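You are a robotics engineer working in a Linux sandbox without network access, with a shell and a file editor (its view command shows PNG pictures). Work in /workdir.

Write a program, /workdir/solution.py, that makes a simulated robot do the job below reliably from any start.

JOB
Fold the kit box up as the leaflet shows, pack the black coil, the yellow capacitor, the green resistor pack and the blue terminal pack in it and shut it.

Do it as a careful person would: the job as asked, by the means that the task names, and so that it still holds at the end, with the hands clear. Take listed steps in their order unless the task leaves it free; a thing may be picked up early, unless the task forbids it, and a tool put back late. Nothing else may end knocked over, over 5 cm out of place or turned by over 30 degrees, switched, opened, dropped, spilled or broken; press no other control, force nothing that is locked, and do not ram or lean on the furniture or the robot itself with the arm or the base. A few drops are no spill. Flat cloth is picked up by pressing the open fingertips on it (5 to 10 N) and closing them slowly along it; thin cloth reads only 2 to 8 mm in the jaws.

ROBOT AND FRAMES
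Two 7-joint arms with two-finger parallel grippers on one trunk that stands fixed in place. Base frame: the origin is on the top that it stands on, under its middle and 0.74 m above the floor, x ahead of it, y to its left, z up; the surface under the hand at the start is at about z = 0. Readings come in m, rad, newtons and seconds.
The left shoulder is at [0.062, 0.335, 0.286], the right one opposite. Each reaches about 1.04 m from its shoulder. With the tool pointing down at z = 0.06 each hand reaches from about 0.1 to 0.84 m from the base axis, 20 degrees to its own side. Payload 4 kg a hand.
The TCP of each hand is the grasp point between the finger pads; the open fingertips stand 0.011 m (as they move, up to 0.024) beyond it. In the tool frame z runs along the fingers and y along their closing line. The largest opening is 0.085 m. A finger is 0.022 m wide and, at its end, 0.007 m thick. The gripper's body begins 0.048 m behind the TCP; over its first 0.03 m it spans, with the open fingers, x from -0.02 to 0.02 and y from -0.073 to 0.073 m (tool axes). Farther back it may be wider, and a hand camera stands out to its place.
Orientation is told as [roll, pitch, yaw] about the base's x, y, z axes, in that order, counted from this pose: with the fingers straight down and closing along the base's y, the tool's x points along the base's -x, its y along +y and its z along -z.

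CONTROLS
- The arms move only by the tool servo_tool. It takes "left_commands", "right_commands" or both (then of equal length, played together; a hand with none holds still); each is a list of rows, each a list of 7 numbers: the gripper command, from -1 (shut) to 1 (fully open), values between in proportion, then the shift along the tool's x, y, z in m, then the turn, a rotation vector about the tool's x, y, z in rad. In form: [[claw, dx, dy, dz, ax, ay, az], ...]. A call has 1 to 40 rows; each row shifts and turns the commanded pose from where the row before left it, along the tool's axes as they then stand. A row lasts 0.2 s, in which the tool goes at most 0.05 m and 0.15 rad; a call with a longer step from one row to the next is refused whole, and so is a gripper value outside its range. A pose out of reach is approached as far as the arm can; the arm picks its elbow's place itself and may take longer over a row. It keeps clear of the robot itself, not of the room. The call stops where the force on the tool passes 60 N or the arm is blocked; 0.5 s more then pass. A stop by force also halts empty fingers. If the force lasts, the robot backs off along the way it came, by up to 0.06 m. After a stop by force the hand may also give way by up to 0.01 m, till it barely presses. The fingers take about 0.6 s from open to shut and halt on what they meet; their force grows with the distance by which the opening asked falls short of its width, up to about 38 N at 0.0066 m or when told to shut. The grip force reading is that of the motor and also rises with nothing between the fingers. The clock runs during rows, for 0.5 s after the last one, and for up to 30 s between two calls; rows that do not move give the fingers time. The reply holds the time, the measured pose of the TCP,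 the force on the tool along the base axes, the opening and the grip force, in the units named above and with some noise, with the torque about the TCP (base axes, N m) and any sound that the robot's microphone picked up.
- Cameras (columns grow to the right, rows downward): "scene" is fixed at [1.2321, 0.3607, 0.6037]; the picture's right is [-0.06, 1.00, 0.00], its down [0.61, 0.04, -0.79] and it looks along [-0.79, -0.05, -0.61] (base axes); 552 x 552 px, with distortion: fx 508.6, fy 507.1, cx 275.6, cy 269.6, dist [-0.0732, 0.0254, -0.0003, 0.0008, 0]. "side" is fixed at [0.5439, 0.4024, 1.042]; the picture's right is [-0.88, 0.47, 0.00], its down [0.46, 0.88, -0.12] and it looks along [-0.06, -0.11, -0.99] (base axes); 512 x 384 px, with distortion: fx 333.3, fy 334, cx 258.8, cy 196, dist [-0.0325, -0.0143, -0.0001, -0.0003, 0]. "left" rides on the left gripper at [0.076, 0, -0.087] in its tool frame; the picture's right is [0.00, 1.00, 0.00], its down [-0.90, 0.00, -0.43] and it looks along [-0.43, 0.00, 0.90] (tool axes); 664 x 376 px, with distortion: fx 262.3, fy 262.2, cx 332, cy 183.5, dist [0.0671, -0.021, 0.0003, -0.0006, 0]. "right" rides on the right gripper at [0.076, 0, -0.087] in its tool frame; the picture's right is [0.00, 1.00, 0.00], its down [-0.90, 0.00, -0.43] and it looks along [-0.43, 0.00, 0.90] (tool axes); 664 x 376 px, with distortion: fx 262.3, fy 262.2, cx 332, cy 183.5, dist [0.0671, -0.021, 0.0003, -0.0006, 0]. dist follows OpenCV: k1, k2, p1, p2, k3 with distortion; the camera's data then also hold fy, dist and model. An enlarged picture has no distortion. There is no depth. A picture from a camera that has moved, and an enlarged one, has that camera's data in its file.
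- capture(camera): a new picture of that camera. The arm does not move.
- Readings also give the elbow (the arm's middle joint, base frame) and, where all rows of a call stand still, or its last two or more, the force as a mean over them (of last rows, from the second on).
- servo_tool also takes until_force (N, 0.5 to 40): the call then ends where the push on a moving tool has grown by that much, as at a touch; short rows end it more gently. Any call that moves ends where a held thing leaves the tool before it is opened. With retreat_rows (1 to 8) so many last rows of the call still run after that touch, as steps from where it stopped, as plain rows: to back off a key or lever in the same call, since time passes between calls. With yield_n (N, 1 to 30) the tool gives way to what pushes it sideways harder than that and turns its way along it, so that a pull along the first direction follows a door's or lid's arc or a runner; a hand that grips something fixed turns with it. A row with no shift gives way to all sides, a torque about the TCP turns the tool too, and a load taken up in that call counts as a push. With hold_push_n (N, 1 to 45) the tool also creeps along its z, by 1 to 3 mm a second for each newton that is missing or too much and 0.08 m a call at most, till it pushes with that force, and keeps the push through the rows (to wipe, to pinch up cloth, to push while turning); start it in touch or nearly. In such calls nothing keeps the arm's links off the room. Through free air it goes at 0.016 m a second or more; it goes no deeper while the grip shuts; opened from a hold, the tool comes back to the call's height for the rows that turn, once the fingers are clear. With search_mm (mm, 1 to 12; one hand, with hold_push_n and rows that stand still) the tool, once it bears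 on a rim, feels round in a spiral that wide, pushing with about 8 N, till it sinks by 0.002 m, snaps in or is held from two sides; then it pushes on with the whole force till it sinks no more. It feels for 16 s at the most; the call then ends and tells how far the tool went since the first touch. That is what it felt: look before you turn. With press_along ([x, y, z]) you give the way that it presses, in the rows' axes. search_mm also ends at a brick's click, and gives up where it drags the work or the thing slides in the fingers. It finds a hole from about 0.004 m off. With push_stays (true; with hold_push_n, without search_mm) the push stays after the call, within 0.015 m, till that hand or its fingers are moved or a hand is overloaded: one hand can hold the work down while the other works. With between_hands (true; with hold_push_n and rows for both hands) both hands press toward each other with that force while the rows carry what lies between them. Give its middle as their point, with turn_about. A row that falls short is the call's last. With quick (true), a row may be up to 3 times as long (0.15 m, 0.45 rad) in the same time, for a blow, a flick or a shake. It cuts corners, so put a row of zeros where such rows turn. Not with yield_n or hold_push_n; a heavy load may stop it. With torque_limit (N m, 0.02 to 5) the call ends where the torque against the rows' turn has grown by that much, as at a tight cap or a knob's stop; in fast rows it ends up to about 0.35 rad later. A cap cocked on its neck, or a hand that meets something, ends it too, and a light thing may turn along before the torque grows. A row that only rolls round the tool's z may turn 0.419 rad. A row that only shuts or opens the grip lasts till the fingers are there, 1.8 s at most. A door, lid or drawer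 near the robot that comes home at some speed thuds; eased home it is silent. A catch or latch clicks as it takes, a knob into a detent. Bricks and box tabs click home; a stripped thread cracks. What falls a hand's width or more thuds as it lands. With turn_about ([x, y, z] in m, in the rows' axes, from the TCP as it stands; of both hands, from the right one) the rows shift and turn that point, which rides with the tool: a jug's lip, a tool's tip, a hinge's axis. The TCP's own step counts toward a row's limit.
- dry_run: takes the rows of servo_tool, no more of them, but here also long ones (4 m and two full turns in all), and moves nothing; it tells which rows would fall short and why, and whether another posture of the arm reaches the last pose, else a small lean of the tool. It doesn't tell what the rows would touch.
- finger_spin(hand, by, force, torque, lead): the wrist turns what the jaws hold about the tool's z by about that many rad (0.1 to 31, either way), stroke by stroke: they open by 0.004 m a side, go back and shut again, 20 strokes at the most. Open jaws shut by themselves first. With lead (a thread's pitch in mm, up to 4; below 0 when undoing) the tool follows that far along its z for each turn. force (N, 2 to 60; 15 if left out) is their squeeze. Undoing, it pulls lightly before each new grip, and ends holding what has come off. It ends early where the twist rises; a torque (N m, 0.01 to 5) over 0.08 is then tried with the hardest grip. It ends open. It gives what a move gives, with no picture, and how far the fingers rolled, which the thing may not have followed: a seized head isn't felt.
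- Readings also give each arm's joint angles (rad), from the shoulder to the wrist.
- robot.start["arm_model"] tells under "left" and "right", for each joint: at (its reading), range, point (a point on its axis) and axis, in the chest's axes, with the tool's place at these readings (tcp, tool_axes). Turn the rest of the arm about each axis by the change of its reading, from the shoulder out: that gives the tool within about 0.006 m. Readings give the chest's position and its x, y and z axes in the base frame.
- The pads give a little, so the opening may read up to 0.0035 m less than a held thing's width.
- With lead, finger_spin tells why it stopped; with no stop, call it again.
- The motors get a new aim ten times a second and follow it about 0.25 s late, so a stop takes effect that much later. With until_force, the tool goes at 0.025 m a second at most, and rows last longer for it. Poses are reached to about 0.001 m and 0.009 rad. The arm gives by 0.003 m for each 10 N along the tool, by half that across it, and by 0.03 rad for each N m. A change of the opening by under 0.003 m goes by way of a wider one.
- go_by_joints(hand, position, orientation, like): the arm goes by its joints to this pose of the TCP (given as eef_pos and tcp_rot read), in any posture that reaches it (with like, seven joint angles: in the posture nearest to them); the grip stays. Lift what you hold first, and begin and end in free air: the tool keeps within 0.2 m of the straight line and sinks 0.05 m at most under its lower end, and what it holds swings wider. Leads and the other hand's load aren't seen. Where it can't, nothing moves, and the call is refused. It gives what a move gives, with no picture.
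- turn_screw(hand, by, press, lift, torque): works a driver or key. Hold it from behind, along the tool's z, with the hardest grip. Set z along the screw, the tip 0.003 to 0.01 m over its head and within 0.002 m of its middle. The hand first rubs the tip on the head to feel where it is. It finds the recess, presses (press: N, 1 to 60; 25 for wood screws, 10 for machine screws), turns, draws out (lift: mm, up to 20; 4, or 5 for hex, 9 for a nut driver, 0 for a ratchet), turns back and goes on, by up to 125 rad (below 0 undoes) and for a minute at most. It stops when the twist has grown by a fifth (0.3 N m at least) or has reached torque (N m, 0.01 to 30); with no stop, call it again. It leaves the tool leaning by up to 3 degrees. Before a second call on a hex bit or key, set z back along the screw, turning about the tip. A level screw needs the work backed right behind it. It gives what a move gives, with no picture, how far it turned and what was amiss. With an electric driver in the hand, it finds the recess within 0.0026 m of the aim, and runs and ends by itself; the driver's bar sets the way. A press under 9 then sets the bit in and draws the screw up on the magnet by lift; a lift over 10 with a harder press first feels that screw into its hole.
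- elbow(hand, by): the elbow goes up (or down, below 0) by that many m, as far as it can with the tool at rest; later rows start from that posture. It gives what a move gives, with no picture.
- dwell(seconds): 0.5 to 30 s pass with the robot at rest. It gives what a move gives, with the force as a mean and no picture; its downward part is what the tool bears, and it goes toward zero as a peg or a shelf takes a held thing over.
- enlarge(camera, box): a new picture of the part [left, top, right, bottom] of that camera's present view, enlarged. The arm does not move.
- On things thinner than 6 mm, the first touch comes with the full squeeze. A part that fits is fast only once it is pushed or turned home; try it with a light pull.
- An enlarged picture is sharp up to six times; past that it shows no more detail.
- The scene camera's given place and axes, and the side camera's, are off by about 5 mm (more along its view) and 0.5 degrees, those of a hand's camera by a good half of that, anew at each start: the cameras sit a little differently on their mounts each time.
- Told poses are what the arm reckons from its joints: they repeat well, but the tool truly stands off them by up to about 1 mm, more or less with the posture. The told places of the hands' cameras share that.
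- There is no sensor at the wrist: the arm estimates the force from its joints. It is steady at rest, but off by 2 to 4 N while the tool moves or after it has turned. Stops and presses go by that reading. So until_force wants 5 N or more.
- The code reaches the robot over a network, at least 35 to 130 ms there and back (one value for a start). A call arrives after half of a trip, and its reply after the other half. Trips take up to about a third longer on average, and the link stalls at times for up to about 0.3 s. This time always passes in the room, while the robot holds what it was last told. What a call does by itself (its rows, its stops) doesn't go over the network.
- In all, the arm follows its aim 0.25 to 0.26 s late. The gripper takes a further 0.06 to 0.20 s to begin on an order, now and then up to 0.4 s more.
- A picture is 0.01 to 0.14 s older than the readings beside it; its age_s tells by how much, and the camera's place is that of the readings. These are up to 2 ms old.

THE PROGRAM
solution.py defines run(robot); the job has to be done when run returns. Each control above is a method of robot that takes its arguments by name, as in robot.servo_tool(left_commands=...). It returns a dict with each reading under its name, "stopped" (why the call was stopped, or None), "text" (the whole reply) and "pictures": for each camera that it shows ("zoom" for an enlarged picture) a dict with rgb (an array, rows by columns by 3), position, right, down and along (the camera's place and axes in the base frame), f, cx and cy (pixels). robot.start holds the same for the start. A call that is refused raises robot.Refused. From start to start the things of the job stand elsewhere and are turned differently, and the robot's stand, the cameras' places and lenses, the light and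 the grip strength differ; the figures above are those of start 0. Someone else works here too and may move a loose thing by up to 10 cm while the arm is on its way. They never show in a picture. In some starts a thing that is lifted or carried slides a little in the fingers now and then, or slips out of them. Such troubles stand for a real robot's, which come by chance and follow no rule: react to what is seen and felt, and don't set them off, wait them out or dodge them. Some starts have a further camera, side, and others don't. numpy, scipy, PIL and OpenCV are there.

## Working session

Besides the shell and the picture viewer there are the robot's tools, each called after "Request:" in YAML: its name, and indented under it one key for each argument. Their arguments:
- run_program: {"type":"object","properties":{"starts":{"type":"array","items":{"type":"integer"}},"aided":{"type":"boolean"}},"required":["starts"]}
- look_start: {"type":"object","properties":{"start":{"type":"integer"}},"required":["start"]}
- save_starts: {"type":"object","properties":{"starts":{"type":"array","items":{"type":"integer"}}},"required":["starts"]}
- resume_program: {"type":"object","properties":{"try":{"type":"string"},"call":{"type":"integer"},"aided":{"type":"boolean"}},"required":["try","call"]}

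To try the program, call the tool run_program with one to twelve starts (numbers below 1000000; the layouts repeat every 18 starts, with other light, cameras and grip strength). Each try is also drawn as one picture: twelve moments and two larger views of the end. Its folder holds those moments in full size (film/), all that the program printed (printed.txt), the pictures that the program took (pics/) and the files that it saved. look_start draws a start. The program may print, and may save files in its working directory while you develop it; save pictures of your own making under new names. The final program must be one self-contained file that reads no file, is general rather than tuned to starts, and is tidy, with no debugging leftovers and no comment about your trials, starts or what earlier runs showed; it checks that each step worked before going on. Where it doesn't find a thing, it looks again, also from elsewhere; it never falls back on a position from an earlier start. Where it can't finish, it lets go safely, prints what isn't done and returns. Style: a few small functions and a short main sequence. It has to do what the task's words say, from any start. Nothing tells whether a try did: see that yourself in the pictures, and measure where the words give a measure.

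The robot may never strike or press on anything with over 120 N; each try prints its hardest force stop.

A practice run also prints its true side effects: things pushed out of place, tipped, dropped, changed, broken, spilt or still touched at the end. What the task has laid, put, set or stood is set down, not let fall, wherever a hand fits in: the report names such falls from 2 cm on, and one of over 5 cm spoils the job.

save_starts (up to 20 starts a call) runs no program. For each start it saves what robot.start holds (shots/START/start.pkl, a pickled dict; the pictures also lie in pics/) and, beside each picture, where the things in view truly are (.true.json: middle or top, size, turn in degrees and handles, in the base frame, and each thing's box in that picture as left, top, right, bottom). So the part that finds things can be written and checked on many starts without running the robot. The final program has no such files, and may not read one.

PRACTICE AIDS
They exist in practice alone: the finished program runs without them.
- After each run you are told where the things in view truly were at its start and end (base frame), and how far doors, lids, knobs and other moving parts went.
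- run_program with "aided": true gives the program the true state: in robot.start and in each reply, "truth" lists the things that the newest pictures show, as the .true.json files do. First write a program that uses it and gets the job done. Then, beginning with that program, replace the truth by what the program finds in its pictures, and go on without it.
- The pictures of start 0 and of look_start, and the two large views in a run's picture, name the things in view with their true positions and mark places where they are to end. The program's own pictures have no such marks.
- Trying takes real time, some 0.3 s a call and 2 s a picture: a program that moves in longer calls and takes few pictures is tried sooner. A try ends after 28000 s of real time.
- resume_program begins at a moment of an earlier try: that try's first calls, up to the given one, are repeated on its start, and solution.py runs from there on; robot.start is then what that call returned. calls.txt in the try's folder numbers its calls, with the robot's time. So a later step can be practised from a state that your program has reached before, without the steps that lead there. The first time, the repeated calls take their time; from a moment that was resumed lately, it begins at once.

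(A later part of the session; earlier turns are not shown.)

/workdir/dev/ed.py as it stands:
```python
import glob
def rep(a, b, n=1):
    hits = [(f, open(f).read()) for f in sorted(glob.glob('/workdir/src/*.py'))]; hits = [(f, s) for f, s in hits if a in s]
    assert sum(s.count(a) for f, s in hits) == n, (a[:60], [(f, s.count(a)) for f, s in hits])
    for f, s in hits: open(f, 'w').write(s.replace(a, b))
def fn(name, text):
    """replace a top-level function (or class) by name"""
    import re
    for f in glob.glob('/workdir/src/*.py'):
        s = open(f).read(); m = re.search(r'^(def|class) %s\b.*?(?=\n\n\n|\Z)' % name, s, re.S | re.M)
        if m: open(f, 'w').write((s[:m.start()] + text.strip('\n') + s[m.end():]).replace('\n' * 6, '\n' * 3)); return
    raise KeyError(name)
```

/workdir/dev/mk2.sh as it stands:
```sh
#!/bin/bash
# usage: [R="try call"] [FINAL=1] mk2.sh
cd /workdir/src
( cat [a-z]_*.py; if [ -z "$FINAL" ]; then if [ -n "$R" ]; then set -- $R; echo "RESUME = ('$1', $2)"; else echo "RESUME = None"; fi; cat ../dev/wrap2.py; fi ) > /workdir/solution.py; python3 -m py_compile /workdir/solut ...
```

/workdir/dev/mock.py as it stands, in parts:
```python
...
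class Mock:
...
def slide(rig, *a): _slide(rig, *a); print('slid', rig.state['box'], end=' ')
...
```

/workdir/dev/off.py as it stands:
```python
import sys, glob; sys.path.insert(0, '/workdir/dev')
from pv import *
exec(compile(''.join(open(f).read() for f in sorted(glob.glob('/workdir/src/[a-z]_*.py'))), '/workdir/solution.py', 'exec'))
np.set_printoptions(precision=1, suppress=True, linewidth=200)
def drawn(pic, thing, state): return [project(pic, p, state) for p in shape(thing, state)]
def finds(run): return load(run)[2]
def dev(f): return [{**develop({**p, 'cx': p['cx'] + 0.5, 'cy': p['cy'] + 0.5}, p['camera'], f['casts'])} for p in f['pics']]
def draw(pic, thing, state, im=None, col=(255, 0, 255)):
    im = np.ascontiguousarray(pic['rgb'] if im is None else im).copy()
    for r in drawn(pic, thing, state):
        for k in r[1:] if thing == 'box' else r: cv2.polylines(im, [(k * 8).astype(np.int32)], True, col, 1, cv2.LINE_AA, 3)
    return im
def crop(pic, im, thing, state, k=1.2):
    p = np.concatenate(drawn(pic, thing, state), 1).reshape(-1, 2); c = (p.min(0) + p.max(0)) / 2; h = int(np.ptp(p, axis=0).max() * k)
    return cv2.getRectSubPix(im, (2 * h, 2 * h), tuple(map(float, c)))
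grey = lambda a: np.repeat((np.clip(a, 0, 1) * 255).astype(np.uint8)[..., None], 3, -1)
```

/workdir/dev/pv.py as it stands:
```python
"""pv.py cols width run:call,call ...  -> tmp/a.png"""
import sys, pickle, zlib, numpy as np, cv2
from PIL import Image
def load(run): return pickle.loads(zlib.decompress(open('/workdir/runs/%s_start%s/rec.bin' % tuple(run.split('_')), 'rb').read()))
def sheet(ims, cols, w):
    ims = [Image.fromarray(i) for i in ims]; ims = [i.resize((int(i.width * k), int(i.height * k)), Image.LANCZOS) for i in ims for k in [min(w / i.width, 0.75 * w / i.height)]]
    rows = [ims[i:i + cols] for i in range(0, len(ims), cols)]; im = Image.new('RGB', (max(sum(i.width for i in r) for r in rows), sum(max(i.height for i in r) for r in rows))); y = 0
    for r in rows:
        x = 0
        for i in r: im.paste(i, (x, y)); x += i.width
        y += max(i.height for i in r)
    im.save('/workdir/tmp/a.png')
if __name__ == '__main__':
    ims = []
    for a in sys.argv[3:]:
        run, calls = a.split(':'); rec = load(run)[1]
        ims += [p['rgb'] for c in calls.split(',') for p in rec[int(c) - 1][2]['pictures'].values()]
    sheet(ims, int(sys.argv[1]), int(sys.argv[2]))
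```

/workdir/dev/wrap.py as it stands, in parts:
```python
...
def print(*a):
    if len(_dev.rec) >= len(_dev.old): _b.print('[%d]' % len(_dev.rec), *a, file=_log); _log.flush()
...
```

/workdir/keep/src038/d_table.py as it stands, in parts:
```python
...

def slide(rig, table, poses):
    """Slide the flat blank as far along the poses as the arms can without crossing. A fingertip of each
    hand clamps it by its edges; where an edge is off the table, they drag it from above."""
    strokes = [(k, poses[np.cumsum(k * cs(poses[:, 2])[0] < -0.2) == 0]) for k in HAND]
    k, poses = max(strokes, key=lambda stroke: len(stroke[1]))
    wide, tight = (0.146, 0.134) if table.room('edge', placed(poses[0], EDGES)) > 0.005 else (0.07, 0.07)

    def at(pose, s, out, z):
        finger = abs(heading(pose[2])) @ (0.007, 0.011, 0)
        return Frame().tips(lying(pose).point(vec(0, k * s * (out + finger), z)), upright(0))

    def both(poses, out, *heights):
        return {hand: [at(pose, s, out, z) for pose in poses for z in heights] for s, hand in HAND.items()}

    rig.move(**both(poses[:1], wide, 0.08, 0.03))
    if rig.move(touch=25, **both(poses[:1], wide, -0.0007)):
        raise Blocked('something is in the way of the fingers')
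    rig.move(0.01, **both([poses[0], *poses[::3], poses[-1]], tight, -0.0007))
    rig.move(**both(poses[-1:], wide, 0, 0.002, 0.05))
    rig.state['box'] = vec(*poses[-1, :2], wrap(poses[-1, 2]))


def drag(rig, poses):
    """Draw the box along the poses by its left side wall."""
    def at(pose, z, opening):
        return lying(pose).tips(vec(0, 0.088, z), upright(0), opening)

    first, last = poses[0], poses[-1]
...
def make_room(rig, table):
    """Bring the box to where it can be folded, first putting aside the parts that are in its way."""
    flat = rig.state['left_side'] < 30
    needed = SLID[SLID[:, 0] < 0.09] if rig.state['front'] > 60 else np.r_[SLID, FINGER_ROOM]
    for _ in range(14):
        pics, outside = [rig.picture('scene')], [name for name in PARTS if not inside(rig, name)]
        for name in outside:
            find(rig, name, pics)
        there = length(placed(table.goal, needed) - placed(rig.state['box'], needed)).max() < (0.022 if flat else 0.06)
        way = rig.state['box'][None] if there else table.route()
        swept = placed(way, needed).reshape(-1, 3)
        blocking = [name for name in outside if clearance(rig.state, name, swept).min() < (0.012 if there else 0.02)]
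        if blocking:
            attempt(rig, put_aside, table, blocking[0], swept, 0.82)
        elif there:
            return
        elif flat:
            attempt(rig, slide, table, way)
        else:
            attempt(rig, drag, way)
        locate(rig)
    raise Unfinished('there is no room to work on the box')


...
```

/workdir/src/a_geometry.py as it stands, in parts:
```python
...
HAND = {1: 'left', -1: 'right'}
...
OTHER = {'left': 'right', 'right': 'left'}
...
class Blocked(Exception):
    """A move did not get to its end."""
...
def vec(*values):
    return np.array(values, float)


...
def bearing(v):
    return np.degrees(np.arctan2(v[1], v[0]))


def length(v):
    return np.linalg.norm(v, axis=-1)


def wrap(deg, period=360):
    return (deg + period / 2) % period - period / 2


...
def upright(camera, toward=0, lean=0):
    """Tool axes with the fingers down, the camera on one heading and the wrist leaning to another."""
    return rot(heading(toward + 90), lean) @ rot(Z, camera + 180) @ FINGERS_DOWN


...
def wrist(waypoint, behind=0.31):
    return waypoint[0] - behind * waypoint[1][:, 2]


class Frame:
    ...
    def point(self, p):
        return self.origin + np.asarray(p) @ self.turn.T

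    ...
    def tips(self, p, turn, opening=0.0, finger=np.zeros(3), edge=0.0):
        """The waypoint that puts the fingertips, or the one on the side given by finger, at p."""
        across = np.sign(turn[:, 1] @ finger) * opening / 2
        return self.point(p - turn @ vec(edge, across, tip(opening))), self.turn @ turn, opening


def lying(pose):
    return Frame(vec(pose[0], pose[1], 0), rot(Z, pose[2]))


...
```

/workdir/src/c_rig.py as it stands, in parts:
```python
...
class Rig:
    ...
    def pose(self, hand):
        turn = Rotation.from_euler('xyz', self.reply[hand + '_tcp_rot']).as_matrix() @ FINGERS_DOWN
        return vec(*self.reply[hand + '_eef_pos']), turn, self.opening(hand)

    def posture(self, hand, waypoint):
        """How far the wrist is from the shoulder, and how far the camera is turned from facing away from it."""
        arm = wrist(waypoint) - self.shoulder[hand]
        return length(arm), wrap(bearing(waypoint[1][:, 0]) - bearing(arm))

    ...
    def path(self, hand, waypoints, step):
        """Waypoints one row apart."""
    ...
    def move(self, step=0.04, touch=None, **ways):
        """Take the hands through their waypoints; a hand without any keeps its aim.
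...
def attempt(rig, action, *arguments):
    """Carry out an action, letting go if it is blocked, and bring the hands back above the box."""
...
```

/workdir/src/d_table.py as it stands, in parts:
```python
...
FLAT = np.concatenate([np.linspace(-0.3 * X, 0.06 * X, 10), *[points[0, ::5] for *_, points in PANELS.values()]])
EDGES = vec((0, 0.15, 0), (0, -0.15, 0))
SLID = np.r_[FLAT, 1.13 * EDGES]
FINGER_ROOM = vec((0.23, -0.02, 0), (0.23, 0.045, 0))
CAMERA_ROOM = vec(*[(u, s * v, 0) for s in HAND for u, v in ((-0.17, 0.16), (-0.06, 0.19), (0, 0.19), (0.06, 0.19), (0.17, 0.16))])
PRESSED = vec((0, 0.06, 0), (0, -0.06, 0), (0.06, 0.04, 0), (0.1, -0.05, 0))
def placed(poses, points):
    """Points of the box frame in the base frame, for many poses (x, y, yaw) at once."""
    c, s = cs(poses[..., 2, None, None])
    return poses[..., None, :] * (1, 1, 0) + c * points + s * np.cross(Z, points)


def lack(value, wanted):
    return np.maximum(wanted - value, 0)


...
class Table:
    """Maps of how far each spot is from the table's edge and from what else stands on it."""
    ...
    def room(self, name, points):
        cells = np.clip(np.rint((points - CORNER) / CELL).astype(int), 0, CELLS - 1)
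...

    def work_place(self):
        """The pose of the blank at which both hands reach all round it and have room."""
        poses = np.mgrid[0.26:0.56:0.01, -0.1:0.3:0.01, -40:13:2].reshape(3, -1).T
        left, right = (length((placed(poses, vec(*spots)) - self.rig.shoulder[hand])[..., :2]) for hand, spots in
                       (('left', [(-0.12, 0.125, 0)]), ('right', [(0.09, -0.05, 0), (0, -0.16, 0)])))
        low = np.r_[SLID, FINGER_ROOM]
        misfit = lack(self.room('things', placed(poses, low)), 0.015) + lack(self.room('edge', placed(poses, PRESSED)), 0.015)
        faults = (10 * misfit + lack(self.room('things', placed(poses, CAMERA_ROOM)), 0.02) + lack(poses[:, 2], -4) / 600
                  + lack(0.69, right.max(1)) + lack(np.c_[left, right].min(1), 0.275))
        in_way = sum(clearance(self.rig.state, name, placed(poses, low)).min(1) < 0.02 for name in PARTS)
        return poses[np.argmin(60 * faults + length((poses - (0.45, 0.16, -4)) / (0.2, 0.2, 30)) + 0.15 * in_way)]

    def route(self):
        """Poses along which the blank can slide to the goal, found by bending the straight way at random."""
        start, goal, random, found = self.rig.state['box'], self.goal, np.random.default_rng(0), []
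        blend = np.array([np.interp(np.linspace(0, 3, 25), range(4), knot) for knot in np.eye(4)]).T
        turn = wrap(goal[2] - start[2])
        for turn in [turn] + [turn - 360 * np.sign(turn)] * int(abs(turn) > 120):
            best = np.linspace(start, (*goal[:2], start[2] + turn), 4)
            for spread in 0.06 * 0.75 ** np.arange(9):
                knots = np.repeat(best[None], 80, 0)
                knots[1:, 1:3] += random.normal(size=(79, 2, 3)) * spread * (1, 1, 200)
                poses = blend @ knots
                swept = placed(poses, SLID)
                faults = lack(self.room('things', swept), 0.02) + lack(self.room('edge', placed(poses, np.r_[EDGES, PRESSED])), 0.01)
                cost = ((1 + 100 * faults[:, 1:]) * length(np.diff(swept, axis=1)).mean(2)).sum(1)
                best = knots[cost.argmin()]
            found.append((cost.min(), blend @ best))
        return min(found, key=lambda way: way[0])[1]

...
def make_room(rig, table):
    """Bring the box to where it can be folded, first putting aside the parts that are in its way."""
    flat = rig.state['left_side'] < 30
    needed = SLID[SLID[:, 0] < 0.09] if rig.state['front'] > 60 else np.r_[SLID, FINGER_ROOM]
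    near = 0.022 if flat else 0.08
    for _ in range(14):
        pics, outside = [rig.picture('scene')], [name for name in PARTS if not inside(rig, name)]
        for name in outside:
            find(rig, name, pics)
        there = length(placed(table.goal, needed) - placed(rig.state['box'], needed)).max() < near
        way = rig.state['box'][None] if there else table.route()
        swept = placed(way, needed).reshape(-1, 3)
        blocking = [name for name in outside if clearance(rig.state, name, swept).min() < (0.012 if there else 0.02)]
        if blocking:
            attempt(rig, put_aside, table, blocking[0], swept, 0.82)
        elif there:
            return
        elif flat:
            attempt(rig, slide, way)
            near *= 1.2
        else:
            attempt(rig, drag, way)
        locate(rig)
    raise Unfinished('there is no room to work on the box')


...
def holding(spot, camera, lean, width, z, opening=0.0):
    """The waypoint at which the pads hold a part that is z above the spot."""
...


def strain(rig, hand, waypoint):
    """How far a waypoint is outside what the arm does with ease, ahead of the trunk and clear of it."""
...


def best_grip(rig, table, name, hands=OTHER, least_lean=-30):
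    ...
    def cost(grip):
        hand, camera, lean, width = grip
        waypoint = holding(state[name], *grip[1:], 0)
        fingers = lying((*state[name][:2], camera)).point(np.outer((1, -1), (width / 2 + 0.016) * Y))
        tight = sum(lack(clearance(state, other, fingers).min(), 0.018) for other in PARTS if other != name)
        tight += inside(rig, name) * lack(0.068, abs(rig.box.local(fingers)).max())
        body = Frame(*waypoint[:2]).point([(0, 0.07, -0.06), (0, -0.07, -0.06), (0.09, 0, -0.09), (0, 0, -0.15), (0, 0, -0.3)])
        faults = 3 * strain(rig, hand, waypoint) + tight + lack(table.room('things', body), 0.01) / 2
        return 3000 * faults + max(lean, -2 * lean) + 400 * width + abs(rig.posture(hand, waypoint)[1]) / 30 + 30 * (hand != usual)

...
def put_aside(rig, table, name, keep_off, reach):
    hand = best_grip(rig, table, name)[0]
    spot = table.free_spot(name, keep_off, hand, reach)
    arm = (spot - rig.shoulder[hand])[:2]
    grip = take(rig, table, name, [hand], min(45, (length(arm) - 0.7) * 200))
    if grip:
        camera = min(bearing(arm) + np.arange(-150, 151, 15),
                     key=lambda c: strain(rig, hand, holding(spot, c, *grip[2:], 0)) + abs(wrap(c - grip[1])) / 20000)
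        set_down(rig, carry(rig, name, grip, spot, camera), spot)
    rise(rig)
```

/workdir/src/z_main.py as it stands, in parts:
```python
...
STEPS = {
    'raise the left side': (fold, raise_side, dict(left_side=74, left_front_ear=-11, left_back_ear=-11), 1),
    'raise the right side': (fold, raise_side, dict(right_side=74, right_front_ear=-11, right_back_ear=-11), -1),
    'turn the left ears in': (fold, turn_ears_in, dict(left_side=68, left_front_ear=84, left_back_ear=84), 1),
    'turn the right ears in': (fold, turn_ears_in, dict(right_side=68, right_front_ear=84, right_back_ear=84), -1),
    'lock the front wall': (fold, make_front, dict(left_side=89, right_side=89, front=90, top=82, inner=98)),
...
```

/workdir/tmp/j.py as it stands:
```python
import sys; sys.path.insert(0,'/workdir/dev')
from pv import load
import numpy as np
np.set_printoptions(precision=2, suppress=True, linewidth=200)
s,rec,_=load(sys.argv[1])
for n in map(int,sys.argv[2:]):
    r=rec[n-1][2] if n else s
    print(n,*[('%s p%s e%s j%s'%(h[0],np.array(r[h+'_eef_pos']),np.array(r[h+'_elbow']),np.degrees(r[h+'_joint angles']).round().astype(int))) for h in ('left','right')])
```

```bash
cd /workdir && python3 dev/vis.py 2 700 runs/050_start86/pics/000_scene.png runs/050_start86/pics/000_side.png; cat dev/vis.py | head -20; cat tmp/g.py; cat dev/mock.py
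```

```text
import numpy as np, json, cv2
from PIL import Image
def load(path):
    d = json.load(open(path + '.json'))
    for k in ('position','right','down','along'): d[k] = np.array(d[k])
    d['rgb'] = np.array(Image.open(path + '.png').convert('RGB')); return d
def project(pic, P):
    d = np.asarray(P) - pic['position']; z = d @ pic['along']; x = d @ pic['right'] / z; y = d @ pic['down'] / z
    k1, k2, p1, p2, k3 = pic.get('dist', [0] * 5); r = x * x + y * y; g = 1 + r * (k1 + r * (k2 + r * k3))
    xd = x * g + 2 * p1 * x * y + p2 * (r + 2 * x * x); yd = y * g + p1 * (r + 2 * y * y) + 2 * p2 * x * y
    return np.stack([pic['cx'] + pic['f'] * xd, pic['cy'] + pic.get('fy', pic['f']) * yd], -1)
def rect(pic, c, B, ur, vr, res, z=0.003):
    u, v = np.meshgrid(np.arange(*ur, res), np.arange(vr[1], vr[0], -res))
    P = c + np.stack([u, v, 0 * u + z], -1) @ B.T
    m = project(pic, P).astype(np.float32)
    return cv2.remap(pic['rgb'], m[..., 0], m[..., 1], cv2.INTER_CUBIC)
def sheet(files, out, cols=3, w=None):
    ims = [Image.open(f).convert('RGB') for f in files]
    w = w or max(i.width for i in ims); ims = [i.resize((w, i.height * w // i.width), Image.LANCZOS) for i in ims]
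    rows = [ims[i:i + cols] for i in range(0, len(ims), cols)]
import sys; sys.path.insert(0,'/workdir/dev')
import mock; from mock import *
n=int(sys.argv[1]); g=vec(*map(float,sys.argv[2].split(',')))
Table.work_place=lambda s:g
import io,contextlib
m=Mock(n)
with contextlib.redirect_stdout(io.StringIO()): run(m)
print(n,g,', '.join('%s %s %d' % (*k, v) for k, v in m.warn.items()))
"""Offline dry run: perfect arms, flat-shaded pictures; the world follows the program's own expectations."""
import sys, glob, pickle, json, time
exec(compile(''.join(open(f).read() for f in sorted(glob.glob('/workdir/src/[a-z]_*.py'))), '/workdir/solution.py', 'exec'))
np.set_printoptions(precision=3, suppress=True, linewidth=200)
class Mock:
    class Refused(Exception): pass
    def __init__(s, n):
        s.start = pickle.load(open(f'/workdir/shots/{n}/start.pkl', 'rb')); T = {}; s.n = n; s.t = 0; s.calls = s.pics = 0; s.rig = None; s.warn = {}; s.trace = []
        for f in glob.glob(f'/workdir/shots/{n}/pics/*.true.json'):
            for t in json.load(open(f))['things']: T[t['name']] = t
        s.T = T; s.true = {**dict.fromkeys([*PANELS, 'pitch'], 0.0), 'box': vec(*T['kit box']['centre'][:2], wrap(T['kit box']['yaw'] - 90)), **{p: vec(*T[p]['centre'][:2], T[p]['yaw']) for p in PARTS}}
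        s.p = {h: vec(*s.start[h + '_eef_pos']) for h in OTHER}; s.R = {h: Rotation.from_euler('xyz', s.start[h + '_tcp_rot']).as_matrix() @ FINGERS_DOWN for h in OTHER}
        s.op = dict.fromkeys(OTHER, 0.085); s.q = {h: vec(*s.start[h + '_joint angles']) for h in OTHER}; s.pts = {h: s.fk(h, s.q[h])[2] for h in OTHER}
    def fk(s, h, q):
        m = s.start['arm_model'][h]; R = np.eye(3); t = vec(*s.start['chest position']); pts = []; axs = []
        for a, p, d in zip(np.array(m['axis']), np.array(m['point']), q - np.array(m['at'])):
            pts.append(R @ p + t); axs.append(R @ a); J = cv2.Rodrigues(a / length(a) * d)[0]; t = t + R @ (p - J @ p); R = R @ J
        return R @ m['tcp'] + t, R @ np.array(m['tool_axes']).T, np.array(pts), np.array(axs)
    def ik(s, h, n=6):
        q = s.q[h]; mid = np.radians([0, 0, 0, 73.5, 0, 0, 0]); half = np.radians([175, 126, 175, 71.5, 175, 117, 175])
        P, Q, pts, axs = s.fk(h, q); nul = np.linalg.svd(np.r_[np.cross(axs, P - pts).T, axs.T])[2][-1]
        q -= nul * np.clip(1.5 * nul @ (np.sign(q - mid) * np.maximum(0, abs(q - mid) - half + np.radians(16))), -0.12, 0.12)
        for i in range(n):
            P, Q, pts, axs = s.fk(h, q); e = np.r_[s.p[h] - P, cv2.Rodrigues(s.R[h] @ Q.T)[0].ravel()]
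            if abs(e).max() < 5e-4: break
            J = np.r_[np.cross(axs, P - pts).T, axs.T]
            d = J.T @ np.linalg.solve(J @ J.T + 1e-4 * np.eye(6), e); q += d * min(1, 0.3 / max(abs(d).max(), 1e-9))
        s.pts[h] = pts; return length(e[:3])
    def who(s):
        f = sys._getframe(2)
        while f.f_code.co_name in ('move', 'go'): f = f.f_back
        return '%s:%d' % (f.f_code.co_name, f.f_lineno - f.f_code.co_firstlineno)
    def body(s, h):
        F = Frame(s.p[h], s.R[h]); o = s.op[h] / 2; el, wr, sh = s.pts[h][3], F.point(-0.31 * Z), s.pts[h][1]
        B = [(F.point(vec(0, k * (o + 0.004), z)), r) for k in (1, -1) for z, r in ((0.012, 0.01), (-0.01, 0.012), (-0.03, 0.019))] + [(F.point(vec(0, k * 0.045, -0.06)), 0.022) for k in (1, -1)]
        B += [(F.point(vec(0.08, y, -0.095)), 0.022) for y in (-0.025, 0, 0.025)] + [(F.point(-z * Z), 0.04 if z < 0.13 else 0.046) for z in np.arange(0.09, 0.32, 0.03)]
        B += [(p, 0.046) for a, b in ((wr, el), (el, sh), (sh, sh * (1, 1, 0))) for p in np.linspace(a, b, 9)]
        return np.array([p for p, r in B]), np.array([r for p, r in B])
    def note(s, key, v, who):
        who = who.split(':')[0][:12]; s.warn[who, key] = max(s.warn.get((who, key), -1e9), round(float(v)))
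    def reply(s):
        r = {'stopped': None, 'text': '', 'time': s.t, 'heard': 'click, click'}
        for h in OTHER: r.update({h + '_eef_pos': np.maximum(s.p[h], (-9, -9, 0.024 if s.R[h][2, 2] < -0.999 and s.op[h] < 0.001 else -9)), h + '_tcp_rot': Rotation.from_matrix(s.R[h] @ FINGERS_DOWN).as_euler('xyz'), h + '_opening': max(s.op[h], s.floor), h + '_joint angles': s.q[h].copy(), h + '_elbow': s.pts[h][3], h + '_contact_force': (0, 0, 20)})
        return r
    floor = 0
    def servo_tool(s, **kw):
        who = s.who(); s.calls += 1; s.t += 0.6; s.floor = 0.04 if who[:4] in ('take', 'carr') else 0.0095 if who[:4] in ('lock', 'tip_') else 0.003
        for i in range(len(kw['left_commands'])):
            s.t += 0.2
            for h in OTHER:
                r = vec(*kw[h + '_commands'][i]); assert abs(r[0]) <= 1 and length(r[1:4]) <= 0.05 and length(r[4:]) <= 0.15
                s.op[h] = (r[0] + 1) * 0.0425; s.p[h] = s.p[h] + s.R[h] @ r[1:4]; s.R[h] = s.R[h] @ cv2.Rodrigues(r[4:])[0]; e = s.ik(h)
                if e > 0.003: s.note(h + ' short', e * 1000, who)
                for j, lim in enumerate((175, 126, 175, 145, 175, 117, 175)):
                    if abs(np.degrees(s.q[h][j])) > lim - 4: s.note('%s j%d' % (h, j + 1), abs(np.degrees(s.q[h][j])), who)
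            (a, ra), (b, rb) = s.body('left'), s.body('right'); gap = (length(a[:, None] - b) - ra[:, None] - rb)
            if gap.min() < 0.012: s.note('hands overlap', -gap.min() * 1000, who)
            for h, c, r in (('left', a, ra), ('right', b, rb)):
                g = (length(c[:, :2] + np.outer(c[:, 2] > 0.15, (0.06, 0))) - r - np.where(c[:, 2] < 0.15, 0.06, 0.025)).min()
                if g < 0.015: s.note(h + ' pole overlap', -g * 1000, who)
                if 'leaflet' in s.T:
                    L = lying((*s.T['leaflet']['centre'][:2], s.T['leaflet']['yaw'] + 180)).local(c) - vec(0, 0.096, 0); d = vec(0, -0.193, 0.265)
                    g = (length(L - np.clip(L @ d / (d @ d), 0, 1)[:, None] * d - np.clip(L[:, :1], -0.21, 0.21) * X) - r).min()
                    if g < 0.015: s.note(h + ' leaflet overlap', -g * 1000, who)
        return s.reply()
    def go_by_joints(s, hand, position, orientation, like):
        s.p[hand] = vec(*position); s.R[hand] = Rotation.from_euler('xyz', orientation).as_matrix() @ FINGERS_DOWN; s.q[hand] = vec(*like); s.ik(hand, 60); s.t += 5; return s.reply()
    def render(s, pic):
        s.pics += 1; s.t += 0.3; h, w = pic['rgb'].shape[:2]; pic = {k: v for k, v in pic.items() if k != 'dist'}; st = s.rig.state if s.rig else s.true
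        im = np.zeros((h, w, 3), np.uint8); im[:] = (104, 96, 84); x, y = np.meshgrid(np.arange(w) + 0.5, np.arange(h) + 0.5)
        d = pic['along'] + ((x - pic['cx']) / pic['f'])[..., None] * pic['right'] + ((y - pic['cy']) / pic.get('fy', pic['f']))[..., None] * pic['down']; G = pic['position'] - d * (pic['position'][2] / np.minimum(d[..., 2:], -1e-6))
        lo, hi = ((-0.4, -1, -1), (0.385, 0.56, 1)) if s.n % 18 == 14 else ((-0.05, -0.45, -1), (1.5, 0.395, 1)); im[((G > lo) & (G < hi)).all(-1)] = 140
        P = {**pic, 'size': (h, w), 'cx': pic['cx'] - 0.5, 'cy': pic['cy'] - 0.5}
        if 'leaflet' in s.T: im[(abs(lying((*s.T['leaflet']['centre'][:2], s.T['leaflet']['yaw'])).local(G)) < (0.21, 0.096, 1)).all(-1)] = (220, 210, 195)
        for th, c in zip(['box', *PARTS], ((210, 180, 135), (120, 70, 45), (230, 205, 60), (70, 150, 90), (50, 90, 160))): im[silhouette(P, th, st) > 0] = c
        return {**pic, 'rgb': im}
    def capture(s, camera):
        pic = dict(s.start['pictures'][camera])
        if camera in OTHER: R = s.R[camera]; pic.update(position=s.p[camera] + R @ (0.076, 0, -0.087), right=R[:, 1], down=R @ (-0.902, 0, -0.431), along=R @ (-0.431, 0, 0.902))
        return {'pictures': {camera: s.render(pic)}}
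    def enlarge(s, camera, box):
        p = s.start['pictures'][camera]; k = 552 / max(box[2] - box[0], box[3] - box[1])
        return {'pictures': {'zoom': s.render({**p, 'f': p['f'] * k, 'fy': p['fy'] * k, 'cx': (p['cx'] - box[0]) * k, 'cy': (p['cy'] - box[1]) * k})}}
_survey, _slide, _carry = survey, slide, carry
def survey(rig):
    t = _survey(rig); rig.robot.rig = rig; print('  goal', t.work_place(), end=' '); return t
def slide(rig, *a): _slide(rig, *a); print('slid', rig.state['box'], end=' ')
def carry(rig, name, grip, spot, *a): print(name[:5], grip[0][0], '%.0f>%.0f/%d' % (wrap(grip[1]), wrap(a[0]), grip[2]), spot[:2], end=' '); return _carry(rig, name, grip, spot, *a)
if __name__ == '__main__':
    for n in map(int, sys.argv[1:]):
        m = Mock(n); t0 = time.time(); print(n, end=''); run(m); print('\n    %.0f s, %d calls, %d pics, cpu %.0f;' % (m.t, m.calls, m.pics, time.time() - t0), ', '.join('%s %s %d' % (*k, v) for k, v in list(m.warn.items())[:60]))
```

```bash
cd /workdir && tail -8 dev/vis.py; ls -la tmp/*.png | tail -3
```

```text
    im = Image.new('RGB', (w * cols, sum(max(i.height for i in r) for r in rows))); y = 0
    for r in rows:
        for k, i in enumerate(r): im.paste(i, (k * w, y))
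        y += max(i.height for i in r)
    im.save(out)
if __name__ == '__main__':
    import sys
    sheet(sys.argv[3:], '/workdir/tmp/a.png', int(sys.argv[1]), int(sys.argv[2]))
-rw-r--r-- 1 agent agent 2714602 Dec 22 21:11 tmp/scenes0.png
-rw-r--r-- 1 agent agent 2545298 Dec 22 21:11 tmp/scenes1.png
-rw-r--r-- 1 agent agent 2558936 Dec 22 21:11 tmp/scenes2.png
```

View /workdir/tmp/a.png

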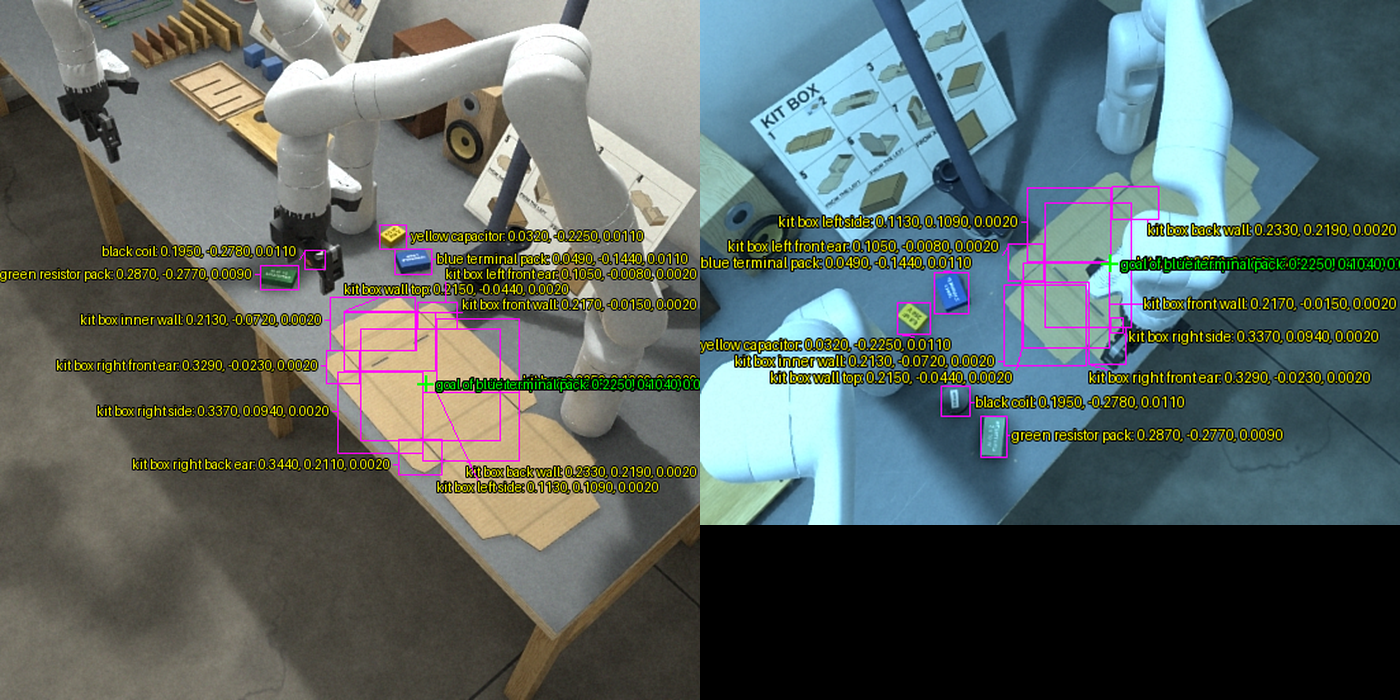

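```bash
cd /workdir && grep -E "slide" runs/047_start68/log.txt | cut -c1-150 | head -30; for r in runs/04[3-8]_*; do n=$(grep -c "slide:" $r/log.txt 2>/dev/null); [ "$n" != "0" ] && echo -n "$r:$n "; done
```

```text
[80] 152s slide:16 L0 F-2,2,-1 R0 F-0,-1,0 | 
[81] 154s slide:17 L0 F2,-0,16 R0 F0,-2,8 | 
[82] 155s slide:25 L0 F1,1,3 R0 F1,-1,1 | 
[83] 162s slide:26 L0 F1,1,6 R0 F1,-0,-1 | box(215,-31,2 y-90 t0)
[84] 164s slide:27 L0 F1,0,-0 R0 F-2,0,-0 | box(210,-34,2 y-91 t0)
[90] 171s slide:16 L0 F3,-0,0 R0 F-0,-0,-0 | 
[91] 173s slide:17 L0 F-4,1,12 R0 F1,1,14 | 
[92] 174s slide:25 L0 F-3,-1,5 R0 F1,1,2 | 
[93] 182s slide:26 L0 F4,8,3 R0 F-13,-12,6 | box(308,9,2 y-53 t0)
[94] 183s slide:27 L0 F-1,-2,0 R0 F0,-0,-2 | 
[100] 192s slide:16 L0 F-1,-3,0 R0 F0,0,0 | 
[101] 194s slide:17 L0 F-1,4,2 R0 F-0,-0,15 | 
[102] 194s slide:23 L0 F0,1,-3 R0 F-0,-1,-2 | 
[103] 196s slide:16 L0 F-2,1,-1 R0 F0,1,1 | 
[104] 198s slide:17 L0 F-1,3,17 R0 F-1,-2,20 | 
[105] 199s slide:25 L0 F-0,1,10 R0 F-0,-1,7 | 
[106] 202s slide:26 L0 F4,-2,6 R0 F-7,-2,10 | box(312,5,2 y-45 t0)
[107] 203s slide:27 L0 F2,0,-2 R0 F-0,-1,-1 | 
[113] 211s slide:16 L0 F-0,0,-0 R0 F1,-1,-1 | 
[114] 213s slide:17 L0 F1,0,4 R0 F-2,0,14 | 
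[115] 214s slide:23 L0 F2,0,-3 R0 F0,0,-0 | 
[116] 215s slide:16 L0 F2,-1,-0 R0 F-0,1,1 | 
[117] 217s slide:17 L0 F-3,1,16 R0 F-2,-2,20 | 
[118] 218s slide:25 L0 F-1,0,8 R0 F-1,-2,9 | 
[119] 221s slide:26 L0 F2,-6,6 R0 F-6,0,8 | box(313,5,2 y-41 t0)
[120] 222s slide:27 L0 F-2,-0,-1 R0 F-0,-2,-2 | 
[126] 229s slide:16 L0 F-1,1,0 R0 F-0,-0,-0 | 
[127] 231s slide:17 L0 F0,-2,2 R0 F-1,-1,14 | 
[128] 232s slide:23 L0 F2,-1,1 R0 F-0,1,-2 | 
[129] 234s slide:16 L0 F1,-1,3 R0 F-0,-0,1 | 
runs/043_start46:17 runs/044_start49:5 runs/044_start50:24 runs/044_start71:10 runs/047_start200:10 runs/047_start201:13 runs/047_start203:13 runs/047_start207:10 runs/047_start68:74 runs/047_start89:5 runs/048_start125:10 runs/048_start208:15 runs/048_start216:13 
```

```bash
cd /workdir && python3 tmp/j.py 049_86 69 70 71 77; cat > tmp/r14.py <<'E'
import sys; sys.path.insert(0,'/workdir/dev')
from off import *
import off, types
np.set_printoptions(precision=3, suppress=True, linewidth=200)
for run in sys.argv[1:]:
    F=finds(run); s,rec,_=load(run)
    f=[f for f in F if f['thing']=='blue terminal pack'][0]
    st={**f['now']}
    rig=types.SimpleNamespace(state=st,shoulder={hand: np.add(s['chest position'], s['arm_model'][hand]['point'][1]) for hand in OTHER})
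    P=dev(f); t=Table(rig,P); print(run,t.goal); R=t.route()
    print(np.c_[R,t.room('things',placed(R,SLID)),t.room('things',placed(R,EDGES)),t.room('edge',placed(R,EDGES))][::2])
E
python3 tmp/r14.py 049_86
```

```text
69 l p[0.08 0.11 0.03] e[0.3  0.17 0.6 ] j[ 35  43 -21 138 -25  22 -28] r p[0.38 0.09 0.02] e[ 0.3  -0.12  0.56] j[ 43  50 -17  88  18  44 -67]
70 l p[ 0.11 -0.08  0.03] e[0.25 0.08 0.57] j[ 54  49 -15 103 -23  45 -47] r p[ 0.38 -0.04  0.02] e[ 0.3  -0.19  0.6 ] j[ 31  42 -17 108  21  33 -62]
71 l p[ 0.09 -0.09  0.08] e[0.22 0.1  0.6 ] j[ 56  42 -15 103 -23  49 -50] r p[ 0.39 -0.03  0.07] e[ 0.29 -0.21  0.62] j[ 28  38 -20 105  18  41 -58]
77 l p[ 0.37 -0.03  0.05] e[0.25 0.13 0.61] j[ 48  41  -2 100   2  39 -51] r p[ 0.07 -0.02  0.09] e[ 0.25 -0.17  0.63] j[ 41  36 -29 124 -18  38 -51]
049_86 [  0.31   0.01 -36.  ]
[[   0.225    0.101  -93.64     0.005    0.086    0.02 ]
 [   0.23     0.082  -99.247    0.03     0.085    0.015]
 [   0.234    0.063 -104.855    0.027    0.088    0.015]
 [   0.239    0.043 -110.462    0.025    0.092    0.015]
 [   0.243    0.024 -116.07     0.025    0.096    0.015]
 [   0.24    -0.    -104.121    0.038    0.054    0.01 ]
 [   0.237   -0.025  -92.172    0.025    0.04     0.01 ]
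 [   0.234   -0.049  -80.223    0.014    0.067    0.015]
 [   0.232   -0.074  -68.274    0.015    0.111    0.025]
 [   0.251   -0.053  -60.206    0.025    0.127    0.015]
 [   0.271   -0.032  -52.137    0.011    0.149    0.005]
 [   0.29    -0.011  -44.069    0.005    0.168   -0.005]
 [   0.31     0.01   -36.       0.015    0.194   -0.01 ]]
```

```bash
cd /workdir && python3 tmp/c9.py 047_201 047_203 048_216 048_208 2>/dev/null; for r in 047_start201 047_start203 048_start216 048_start208; do echo $r; grep -E "slide:2[67]" runs/$r/log.txt | cut -c1-150; done
```

```text
047_201 5 [ 0.45  0.17 -4.  ] [0.056 0.333 0.286]
047_203 5 [ 0.45  0.17 -4.  ] [0.062 0.335 0.286]
048_216 5 [ 0.47  0.2  -4.  ] [0.061 0.335 0.286]
048_208 5 [ 0.44  0.16 -4.  ] [0.056 0.333 0.286]
047_start201
[26] 62s slide:26 L0 F-3,2,8 R0 F0,1,-1 | box(445,224,2 y1 t0)
[27] 64s slide:27 L0 F1,-1,-2 R0 F0,1,-1 | 
[36] 77s slide:26 L0 F-3,5,4 R0 F0,1,4 | box(456,198,2 y-0 t0)
[37] 78s slide:27 L0 F-1,3,-1 R0 F-1,1,0 | box(457,194,2 y-1 t0)
047_start203
[51] 90s slide:26 L0 F2,2,6 R0 F1,3,2 | box(472,210,2 y-7 t0)
[52] 91s slide:27 L0 F1,-2,-2 R0 F0,2,-1 | 
[61] 106s slide:26 L0 F-1,4,1 R0 F1,-2,3 | box(456,170,2 y-7 t0)
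[62] 107s slide:27 L0 F-0,-0,-1 R0 F1,-0,-2 | 
048_start216
[35] 66s slide:26 L0 F-0,6,6 R0 F-0,0,2 | box(455,220,2 y-12 t0)
[36] 68s slide:27 L0 F-0,0,1 R0 F-1,-1,0 | 
[45] 81s slide:26 L0 F1,3,4 R0 F-5,-2,3 | box(468,201,2 y-4 t0)
[46] 82s slide:27 L0 F0,-2,-0 R0 F-2,-0,0 | 
048_start208
[47] 86s slide:26 L0 F-7,-1,5 R0 F2,-0,0 | box(432,106,2 y-74 t0)
[48] 87s slide:27 L0 F-1,0,1 R0 F-0,0,-1 | 
[57] 105s slide:26 L0 F3,2,3 R0 F0,-4,0 | box(439,158,2 y1 t0)
[58] 106s slide:27 L0 F1,-1,-0 R0 F2,-0,0 | 
[67] 119s slide:26 L0 F-4,4,5 R0 F1,-5,1 | box(438,159,2 y-4 t0)
[68] 120s slide:27 L0 F-1,0,-1 R0 F-0,2,1 | 
```

```bash
cd /workdir && cp -r src keep/src049 && cat dev/wrap2.py | head -70 && cd src && PYTHONPATH=../dev python3 - <<'E'
from ed import *
rep('''EDGES = vec((0, 0.15, 0), (0, -0.15, 0))
SLID = np.r_[FLAT, 1.13 * EDGES]
FINGER_ROOM = vec((0.23, -0.02, 0), (0.23, 0.045, 0))
''','''NOTCHES = vec(*[((0.155, s * 0.0965, 0), (-0.155, -s * 0.1205, 0)) for s in HAND])
SLID = np.r_[FLAT, (NOTCHES + 0.02 * np.sign(NOTCHES)).reshape(-1, 3)]
FINGER_ROOM = vec((0, 0.17, 0), (0, -0.17, 0), (0.23, -0.02, 0), (0.23, 0.045, 0))
''')
rep("placed(poses, np.r_[EDGES, PRESSED])","placed(poses, PRESSED)")
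fn('slide','''def slide(rig, table, poses):
    """Slide the flat blank as far along the poses as the arms can with ease and without crossing. It is caged
    between shut fingers that stand in front of one front ear and behind the back ear across from it."""
    def at(hand, notch, camera, pose, out, z):
        p = lying(pose).point(notch + out * np.sign(notch) * (0.5, 1, 0))
        arm = (p - rig.shoulder[hand])[:2]
        lean = 25 * (0.5 - length(arm))
        return Frame().tips(p + (z + abs(lean) / 6000) * Z, upright(pose[2] + camera, bearing(arm), lean))

    def ways(cage, poses, out=0.0, heights=(0,)):
        return {hand: [at(hand, *finger, pose, out, z) for pose in poses for z in heights] for hand, *finger in cage}

    def gains(cage):
        faults = [strain(rig, table, 'left', left) + strain(rig, table, 'right', right) + lack(left[0][1], right[0][1] - 0.05)
                  for left, right in zip(*ways(cage, poses).values())]
        return np.arange(len(poses)) - 1000 * np.maximum.accumulate(faults)

    cage = max(([*zip(OTHER, notches[::k], (a, -b))] for notches in NOTCHES for k in HAND for a in (90, -90) for b in (90, -90)),
               key=lambda cage: gains(cage).max())
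    poses = poses[:gains(cage).argmax() + 1]
    rig.move(**ways(cage, poses[:1], 0.012, (0.08, 0.03)))
    if rig.move(touch=20, **ways(cage, poses[:1], 0.012)):
        raise Blocked('something is in the way of the fingers')
    rig.move(0.008, **ways(cage, [*poses[::3], poses[-1]]))
    rig.move(**ways(cage, poses[-1:], 0.006, (0, 0.002, 0.05)))
    rig.state['box'] = vec(*poses[-1, :2], wrap(poses[-1, 2]))
''')
rep("attempt(rig, slide, way)","attempt(rig, slide, table, way)")
rep("SLID[SLID[:, 0] < 0.09] if rig.state['front'] > 60 else np.r_[SLID, FINGER_ROOM]","np.r_[SLID, FINGER_ROOM]\n    needed = needed[needed[:, 0] < 0.09] if rig.state['front'] > 60 else needed")
fn('strain','''def strain(rig, table, hand, waypoint):
    """How far a waypoint is outside what the arm does with ease, clear of the trunk and of other things."""
    arm, roll = rig.posture(hand, waypoint)
    trunk = length(np.linspace(rig.shoulder[hand], wrist(waypoint), 30)[:, :2]).min()
    body = Frame(*waypoint[:2]).point([(0, 0.07, -0.06), (0, -0.07, -0.06), (0.09, 0, -0.09), (0, 0, -0.15), (0, 0, -0.3)])
    return (lack(0.71, arm) + lack(arm, 0.26) + lack(160, abs(roll)) / 500 + lack(trunk, 0.11)
            + lack(wrist(waypoint)[0], 0.08) + lack(table.room('things', body), 0.01) / 6)
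''')
rep("""        body = Frame(*waypoint[:2]).point([(0, 0.07, -0.06), (0, -0.07, -0.06), (0.09, 0, -0.09), (0, 0, -0.15), (0, 0, -0.3)])
        faults = 3 * strain(rig, hand, waypoint) + tight + lack(table.room('things', body), 0.01) / 2
""","""        faults = 3 * strain(rig, table, hand, waypoint) + tight
""")
rep("strain(rig, hand, holding(spot","strain(rig, table, hand, holding(spot")
E
cd .. && sed -i 's|cat ../dev/wrap2.py; fi )|cat ../dev/wrap2.py; echo "$EXTRA"; fi )|' dev/mk2.sh && cat > tmp/s.py <<'E'
import sys; sys.path.insert(0,'/workdir/dev')
import mock; from mock import *
mock.STEPS.clear(); mock.STEPS['room']=(make_room,)
for n in map(int, sys.argv[1:]):
    m=Mock(n); print(n,'L%d'%(n%18),end=''); run(m); print('\n    ',', '.join('%s %s %d' % (*k, v) for k, v in m.warn.items()))
E
(python3 tmp/s.py 100 101 102 103 104 105 106 107 108 > tmp/o1 & python3 tmp/s.py 109 110 111 112 113 114 115 116 117 > tmp/o2; wait; cat tmp/o1 tmp/o2 | grep -v '^ *$' | cut -c1-330)
```

```text
# ---------------- development wrapper ----------------
import pickle as _pk, builtins as _b, traceback as _tb, zlib as _z, sys as _sys, time as _t
np.set_printoptions(precision=1, suppress=True, linewidth=200)
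_log = open('log.txt', 'w')
_NM = {'left side': 'right_side', 'right side': 'left_side', 'front wall': 'front', 'wall top': 'top', 'inner wall': 'inner', 'back wall': 'back', 'lid': 'lid', 'lid flap': 'flap',
       'left lid wing': 'right_wing', 'right lid wing': 'left_wing', 'left front ear': 'right_front_ear', 'right front ear': 'left_front_ear', 'left back ear': 'right_back_ear', 'right back ear': 'left_back_ear'}
_ab = lambda n: ''.join(w[0] for w in n.split('_')) if '_' in n else n.split()[0][:5]
class _Dev:
    def __init__(s, robot):
        s._r = robot; s.Refused = robot.Refused; s.rec = []; s.old = []; s.T = {}; s.shown = {}; s.fresh = set()
        if RESUME:
            s.start, old, *_ = _pk.loads(_z.decompress(open('/workdir/runs/%s/rec.bin' % RESUME[0], 'rb').read())); s.old = old[:RESUME[1]]
        else:
            s.start = robot.start
        s.truth(s.start)
    def truth(s, r):
        now = {t['name'].replace('kit box ', ''): t for t in r.get('truth', [])}; out = []; new = {}
        for n, t in now.items():
            if n in _NM: new[_NM[n]] = t['now']
            elif n in PARTS or n == 'leaflet': new[n] = vec(*t['centre'][:2], t['yaw'], t['centre'][2], t['tilt'])
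            elif n == 'kit box':
                c = vec(*t['centre'][:2]); ref = {'left side': -90, 'right side': 90, 'front wall': 0, 'back wall': 180}
                zs = sum(complex(*(vec(*now[k]['pivot'][:2]) - c)) * np.exp(-1j * np.radians(a)) for k, a in ref.items() if k in now) + 0.1 * np.exp(1j * np.radians(t['yaw'] - 90))
                yaw = np.degrees(np.angle(zs)); c = c - heading(yaw)[:2] * (0.0928 * (1 - cs(t['tilt'])[0]) + 0.0015 * cs(t['tilt'])[1])
                new['box'] = vec(*c, yaw, t['centre'][2], t['tilt']); new['pitch'] = t['tilt']
        s.T.update(new); s.fresh = set(new)
        for n, v in new.items():
            o = s.shown.get(n, v * 0)
            if np.size(v) == 1:
                if abs(v - o) > 2.5 and n != 'pitch': out.append('%s=%.0f' % (_ab(n), v)); s.shown[n] = v
            elif np.max(abs(v - o) / ((0.003, 0.003, 1.5, 0.003, 2) if n not in PARTS else (0.012, 0.012, 8, 0.003, 3))) > 1:
                out.append('%s(%.0f,%.0f,%.0f y%.0f t%.0f)' % (_ab(n), v[0] * 1000, v[1] * 1000, v[3] * 1000, v[2], v[4])); s.shown[n] = v
        return ' '.join(out)
    def __getattr__(s, name):
        def call(**kw):
            n = len(s.rec)
            if n < len(s.old):
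                nm, k, r = s.old[n]
                if nm != name or any(np.shape(k.get(a)) != np.shape(b) or (not isinstance(b, str) and not np.allclose(k[a], b, atol=3e-4)) for a, b in kw.items()): _b.print('REPLAY MISMATCH', n + 1, nm, name, file=_log)
                if n == len(s.old) - 1 and not isinstance(r, str):
                    q = s._r.start
                    for h in ('left', 'right'):
                        if h + '_eef_pos' in r and h + '_eef_pos' in q and np.linalg.norm(np.subtract(q[h + '_eef_pos'], r[h + '_eef_pos'])) > 0.004: _b.print('DIVERGED', h, q[h + '_eef_pos'], r[h + '_eef_pos'])
                s.rec.append(s.old[n])
            else:
                try: r = getattr(s._r, name)(**kw)
                except s.Refused as e: r = str(e)
                s.rec.append((name, kw, r))
            f = _sys._getframe(1)
            while f.f_code.co_name in ('move', 'go', 'picture', 'views', 'unwind'): f = f.f_back
            if isinstance(r, str): _say(f.f_code.co_name, 'REFUSED', r[:200]); raise s.Refused(r)
            tr = s.truth(r); ex = [('HELD' if 'held thing' in r['stopped'] else 'STOP ' + r['stopped'][:90])] if r.get('stopped') else []
            ex += ['%s:%s' % (k[:24], str(r[k])[:110]) for k in r if 'heard' in k or 'reach' in k]
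            if 'pictures' not in r or not r['pictures']:
                hs = ' '.join('%s%.0f F%s' % (h[0].upper(), r[h + '_opening'] * 1000, ','.join('%.0f' % x for x in r[h + '_contact_force'])) for h in ('left', 'right'))
                _say('%.0fs %s:%d' % (r['time'], f.f_code.co_name, f.f_lineno - f.f_code.co_firstlineno), hs, *ex, '|', tr)
            elif tr or ex: _say('   pic', *ex, '|', tr)
            return r
        return call
_dev = None
def _say(*a):
    if len(_dev.rec) >= len(_dev.old) or LOUD: _b.print('[%d]' % len(_dev.rec), *a, file=_log); _log.flush()
_find, _fit, _shares, _finds = find, fit, [], []
def fit(*a, **k):
    r = _fit(*a, **k); _shares.append(" ".join("%d" % (100 * x) for x in r[1])); return r
def find(rig, thing, *a, **k):
    _shares.clear(); was = dict(rig.state); ok = _find(rig, thing, *a, **k); T, st = _dev.T, rig.state; e = ''
    _finds.append(dict(n=len(_dev.rec), who=_sys._getframe(2).f_code.co_name, thing=thing, was=was, now=dict(st), T=dict(T), casts=rig.casts, slack=(a[1:] or [None])[0], pics=[{k: v for k, v in p.items() if k not in ('tones', 'table', 'box', *PARTS)} for p in a[0]]))
    if thing in T: e = 'err %.1f %.1f %.1f' % (*(st[thing][:2] - T[thing][:2]) * 1000, wrap(st[thing][2] - T[thing][2], {'box': 360, 'black coil': 0.01}.get(thing, 180)))
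100 L10  goal [ 0.45  0.15 -4.  ] black l -2>-0/15 [0.825 0.33 ] blue  l -1>-0/15 [0.795 0.135] slid [  0.443   0.128 -30.261] slid [ 0.45  0.15 -4.  ] 
     slide hands overlap 7
101 L11  goal [ 0.45  0.16 -4.  ] black l -21>-23/15 [0.72 0.06] slid [ 0.45  0.16 -4.  ] 
102 L12  goal [ 0.46  0.19 -4.  ] slid [ 0.46  0.19 -4.  ] 
103 L13  goal [ 0.45  0.17 -4.  ] 
104 L14  goal [  0.3    0.03 -32.  ] green r 126>132/15 [ 0.33 -0.42] slid [  0.301   0.019 -34.8  ] 
     rise left j6 115, slide left j4 142
105 L15  goal [ 0.45  0.16 -4.  ] slid [ 0.45  0.16 -4.  ] 
106 L16  goal [ 0.45  0.16 -4.  ] slid [ 0.45  0.16 -4.  ] 
107 L17  goal [ 0.46  0.21 -2.  ] black l -5>-2/0 [0.75  0.315] green l -72>-56/15 [0.75 0.  ] slid [ 0.46  0.21 -2.  ] 
108 L0  goal [ 0.46  0.21 -2.  ] black l -18>-17/15 [0.75 0.12] yello l 17>14/0 [0.615 0.   ] blue  l 57>58/15 [0.765 0.315] slid [ 0.46  0.21 -2.  ] 
109 L1  goal [ 0.45  0.16 -4.  ] yello l -79>-45/15 [0.81 0.33] slid [ 0.45  0.16 -4.  ] 
110 L2  goal [ 0.45  0.16 -4.  ] slid [ 0.45  0.16 -4.  ] 
111 L3  goal [ 0.45  0.18 -4.  ] green l -17>-15/0 [ 0.66  -0.015] slid [ 0.45  0.18 -4.  ] 
112 L4  goal [ 0.45  0.18 -4.  ] black l -4>-0/15 [0.81 0.33] yello l -50>-51/15 [0.75  0.075] green l -39>-42/15 [0.795 0.18 ] slid [ 0.45  0.18 -4.  ] 
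113 L5  goal [ 0.45  0.17 -4.  ] black l -8>-8/15 [0.81  0.225] green l 24>21/25 [0.795 0.015] slid [ 0.45  0.17 -4.  ] 
114 L6  goal [ 0.45  0.16 -4.  ] black l 6>-0/0 [0.735 0.33 ] green l -27>-30/15 [0.765 0.15 ] slid [ 0.45  0.16 -4.  ] 
115 L7  goal [ 0.45  0.16 -4.  ] green l 62>67/15 [0.765 0.24 ] blue  l -47>-51/15 [0.735 0.075] slid [ 0.45  0.16 -4.  ] 
116 L8  goal [ 0.45  0.15 -4.  ] slid [ 0.45  0.15 -4.  ] 
117 L9  goal [ 0.46  0.2  -2.  ] black l -10>-15/0 [0.72 0.33] yello l 47>53/15 [0.72  0.075] slid [ 0.46  0.2  -2.  ] 
```

```bash
cd /workdir && EXTRA="STEPS = {'room': (make_room,)}" dev/mk2.sh && tail -3 solution.py
```

```text
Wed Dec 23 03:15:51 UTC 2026
        _log.flush(); open('rec.bin', 'wb').write(_z.compress(_pk.dumps((_dev.start, _dev.rec, _finds)), 1))
LOUD = False
STEPS = {'room': (make_room,)}
```

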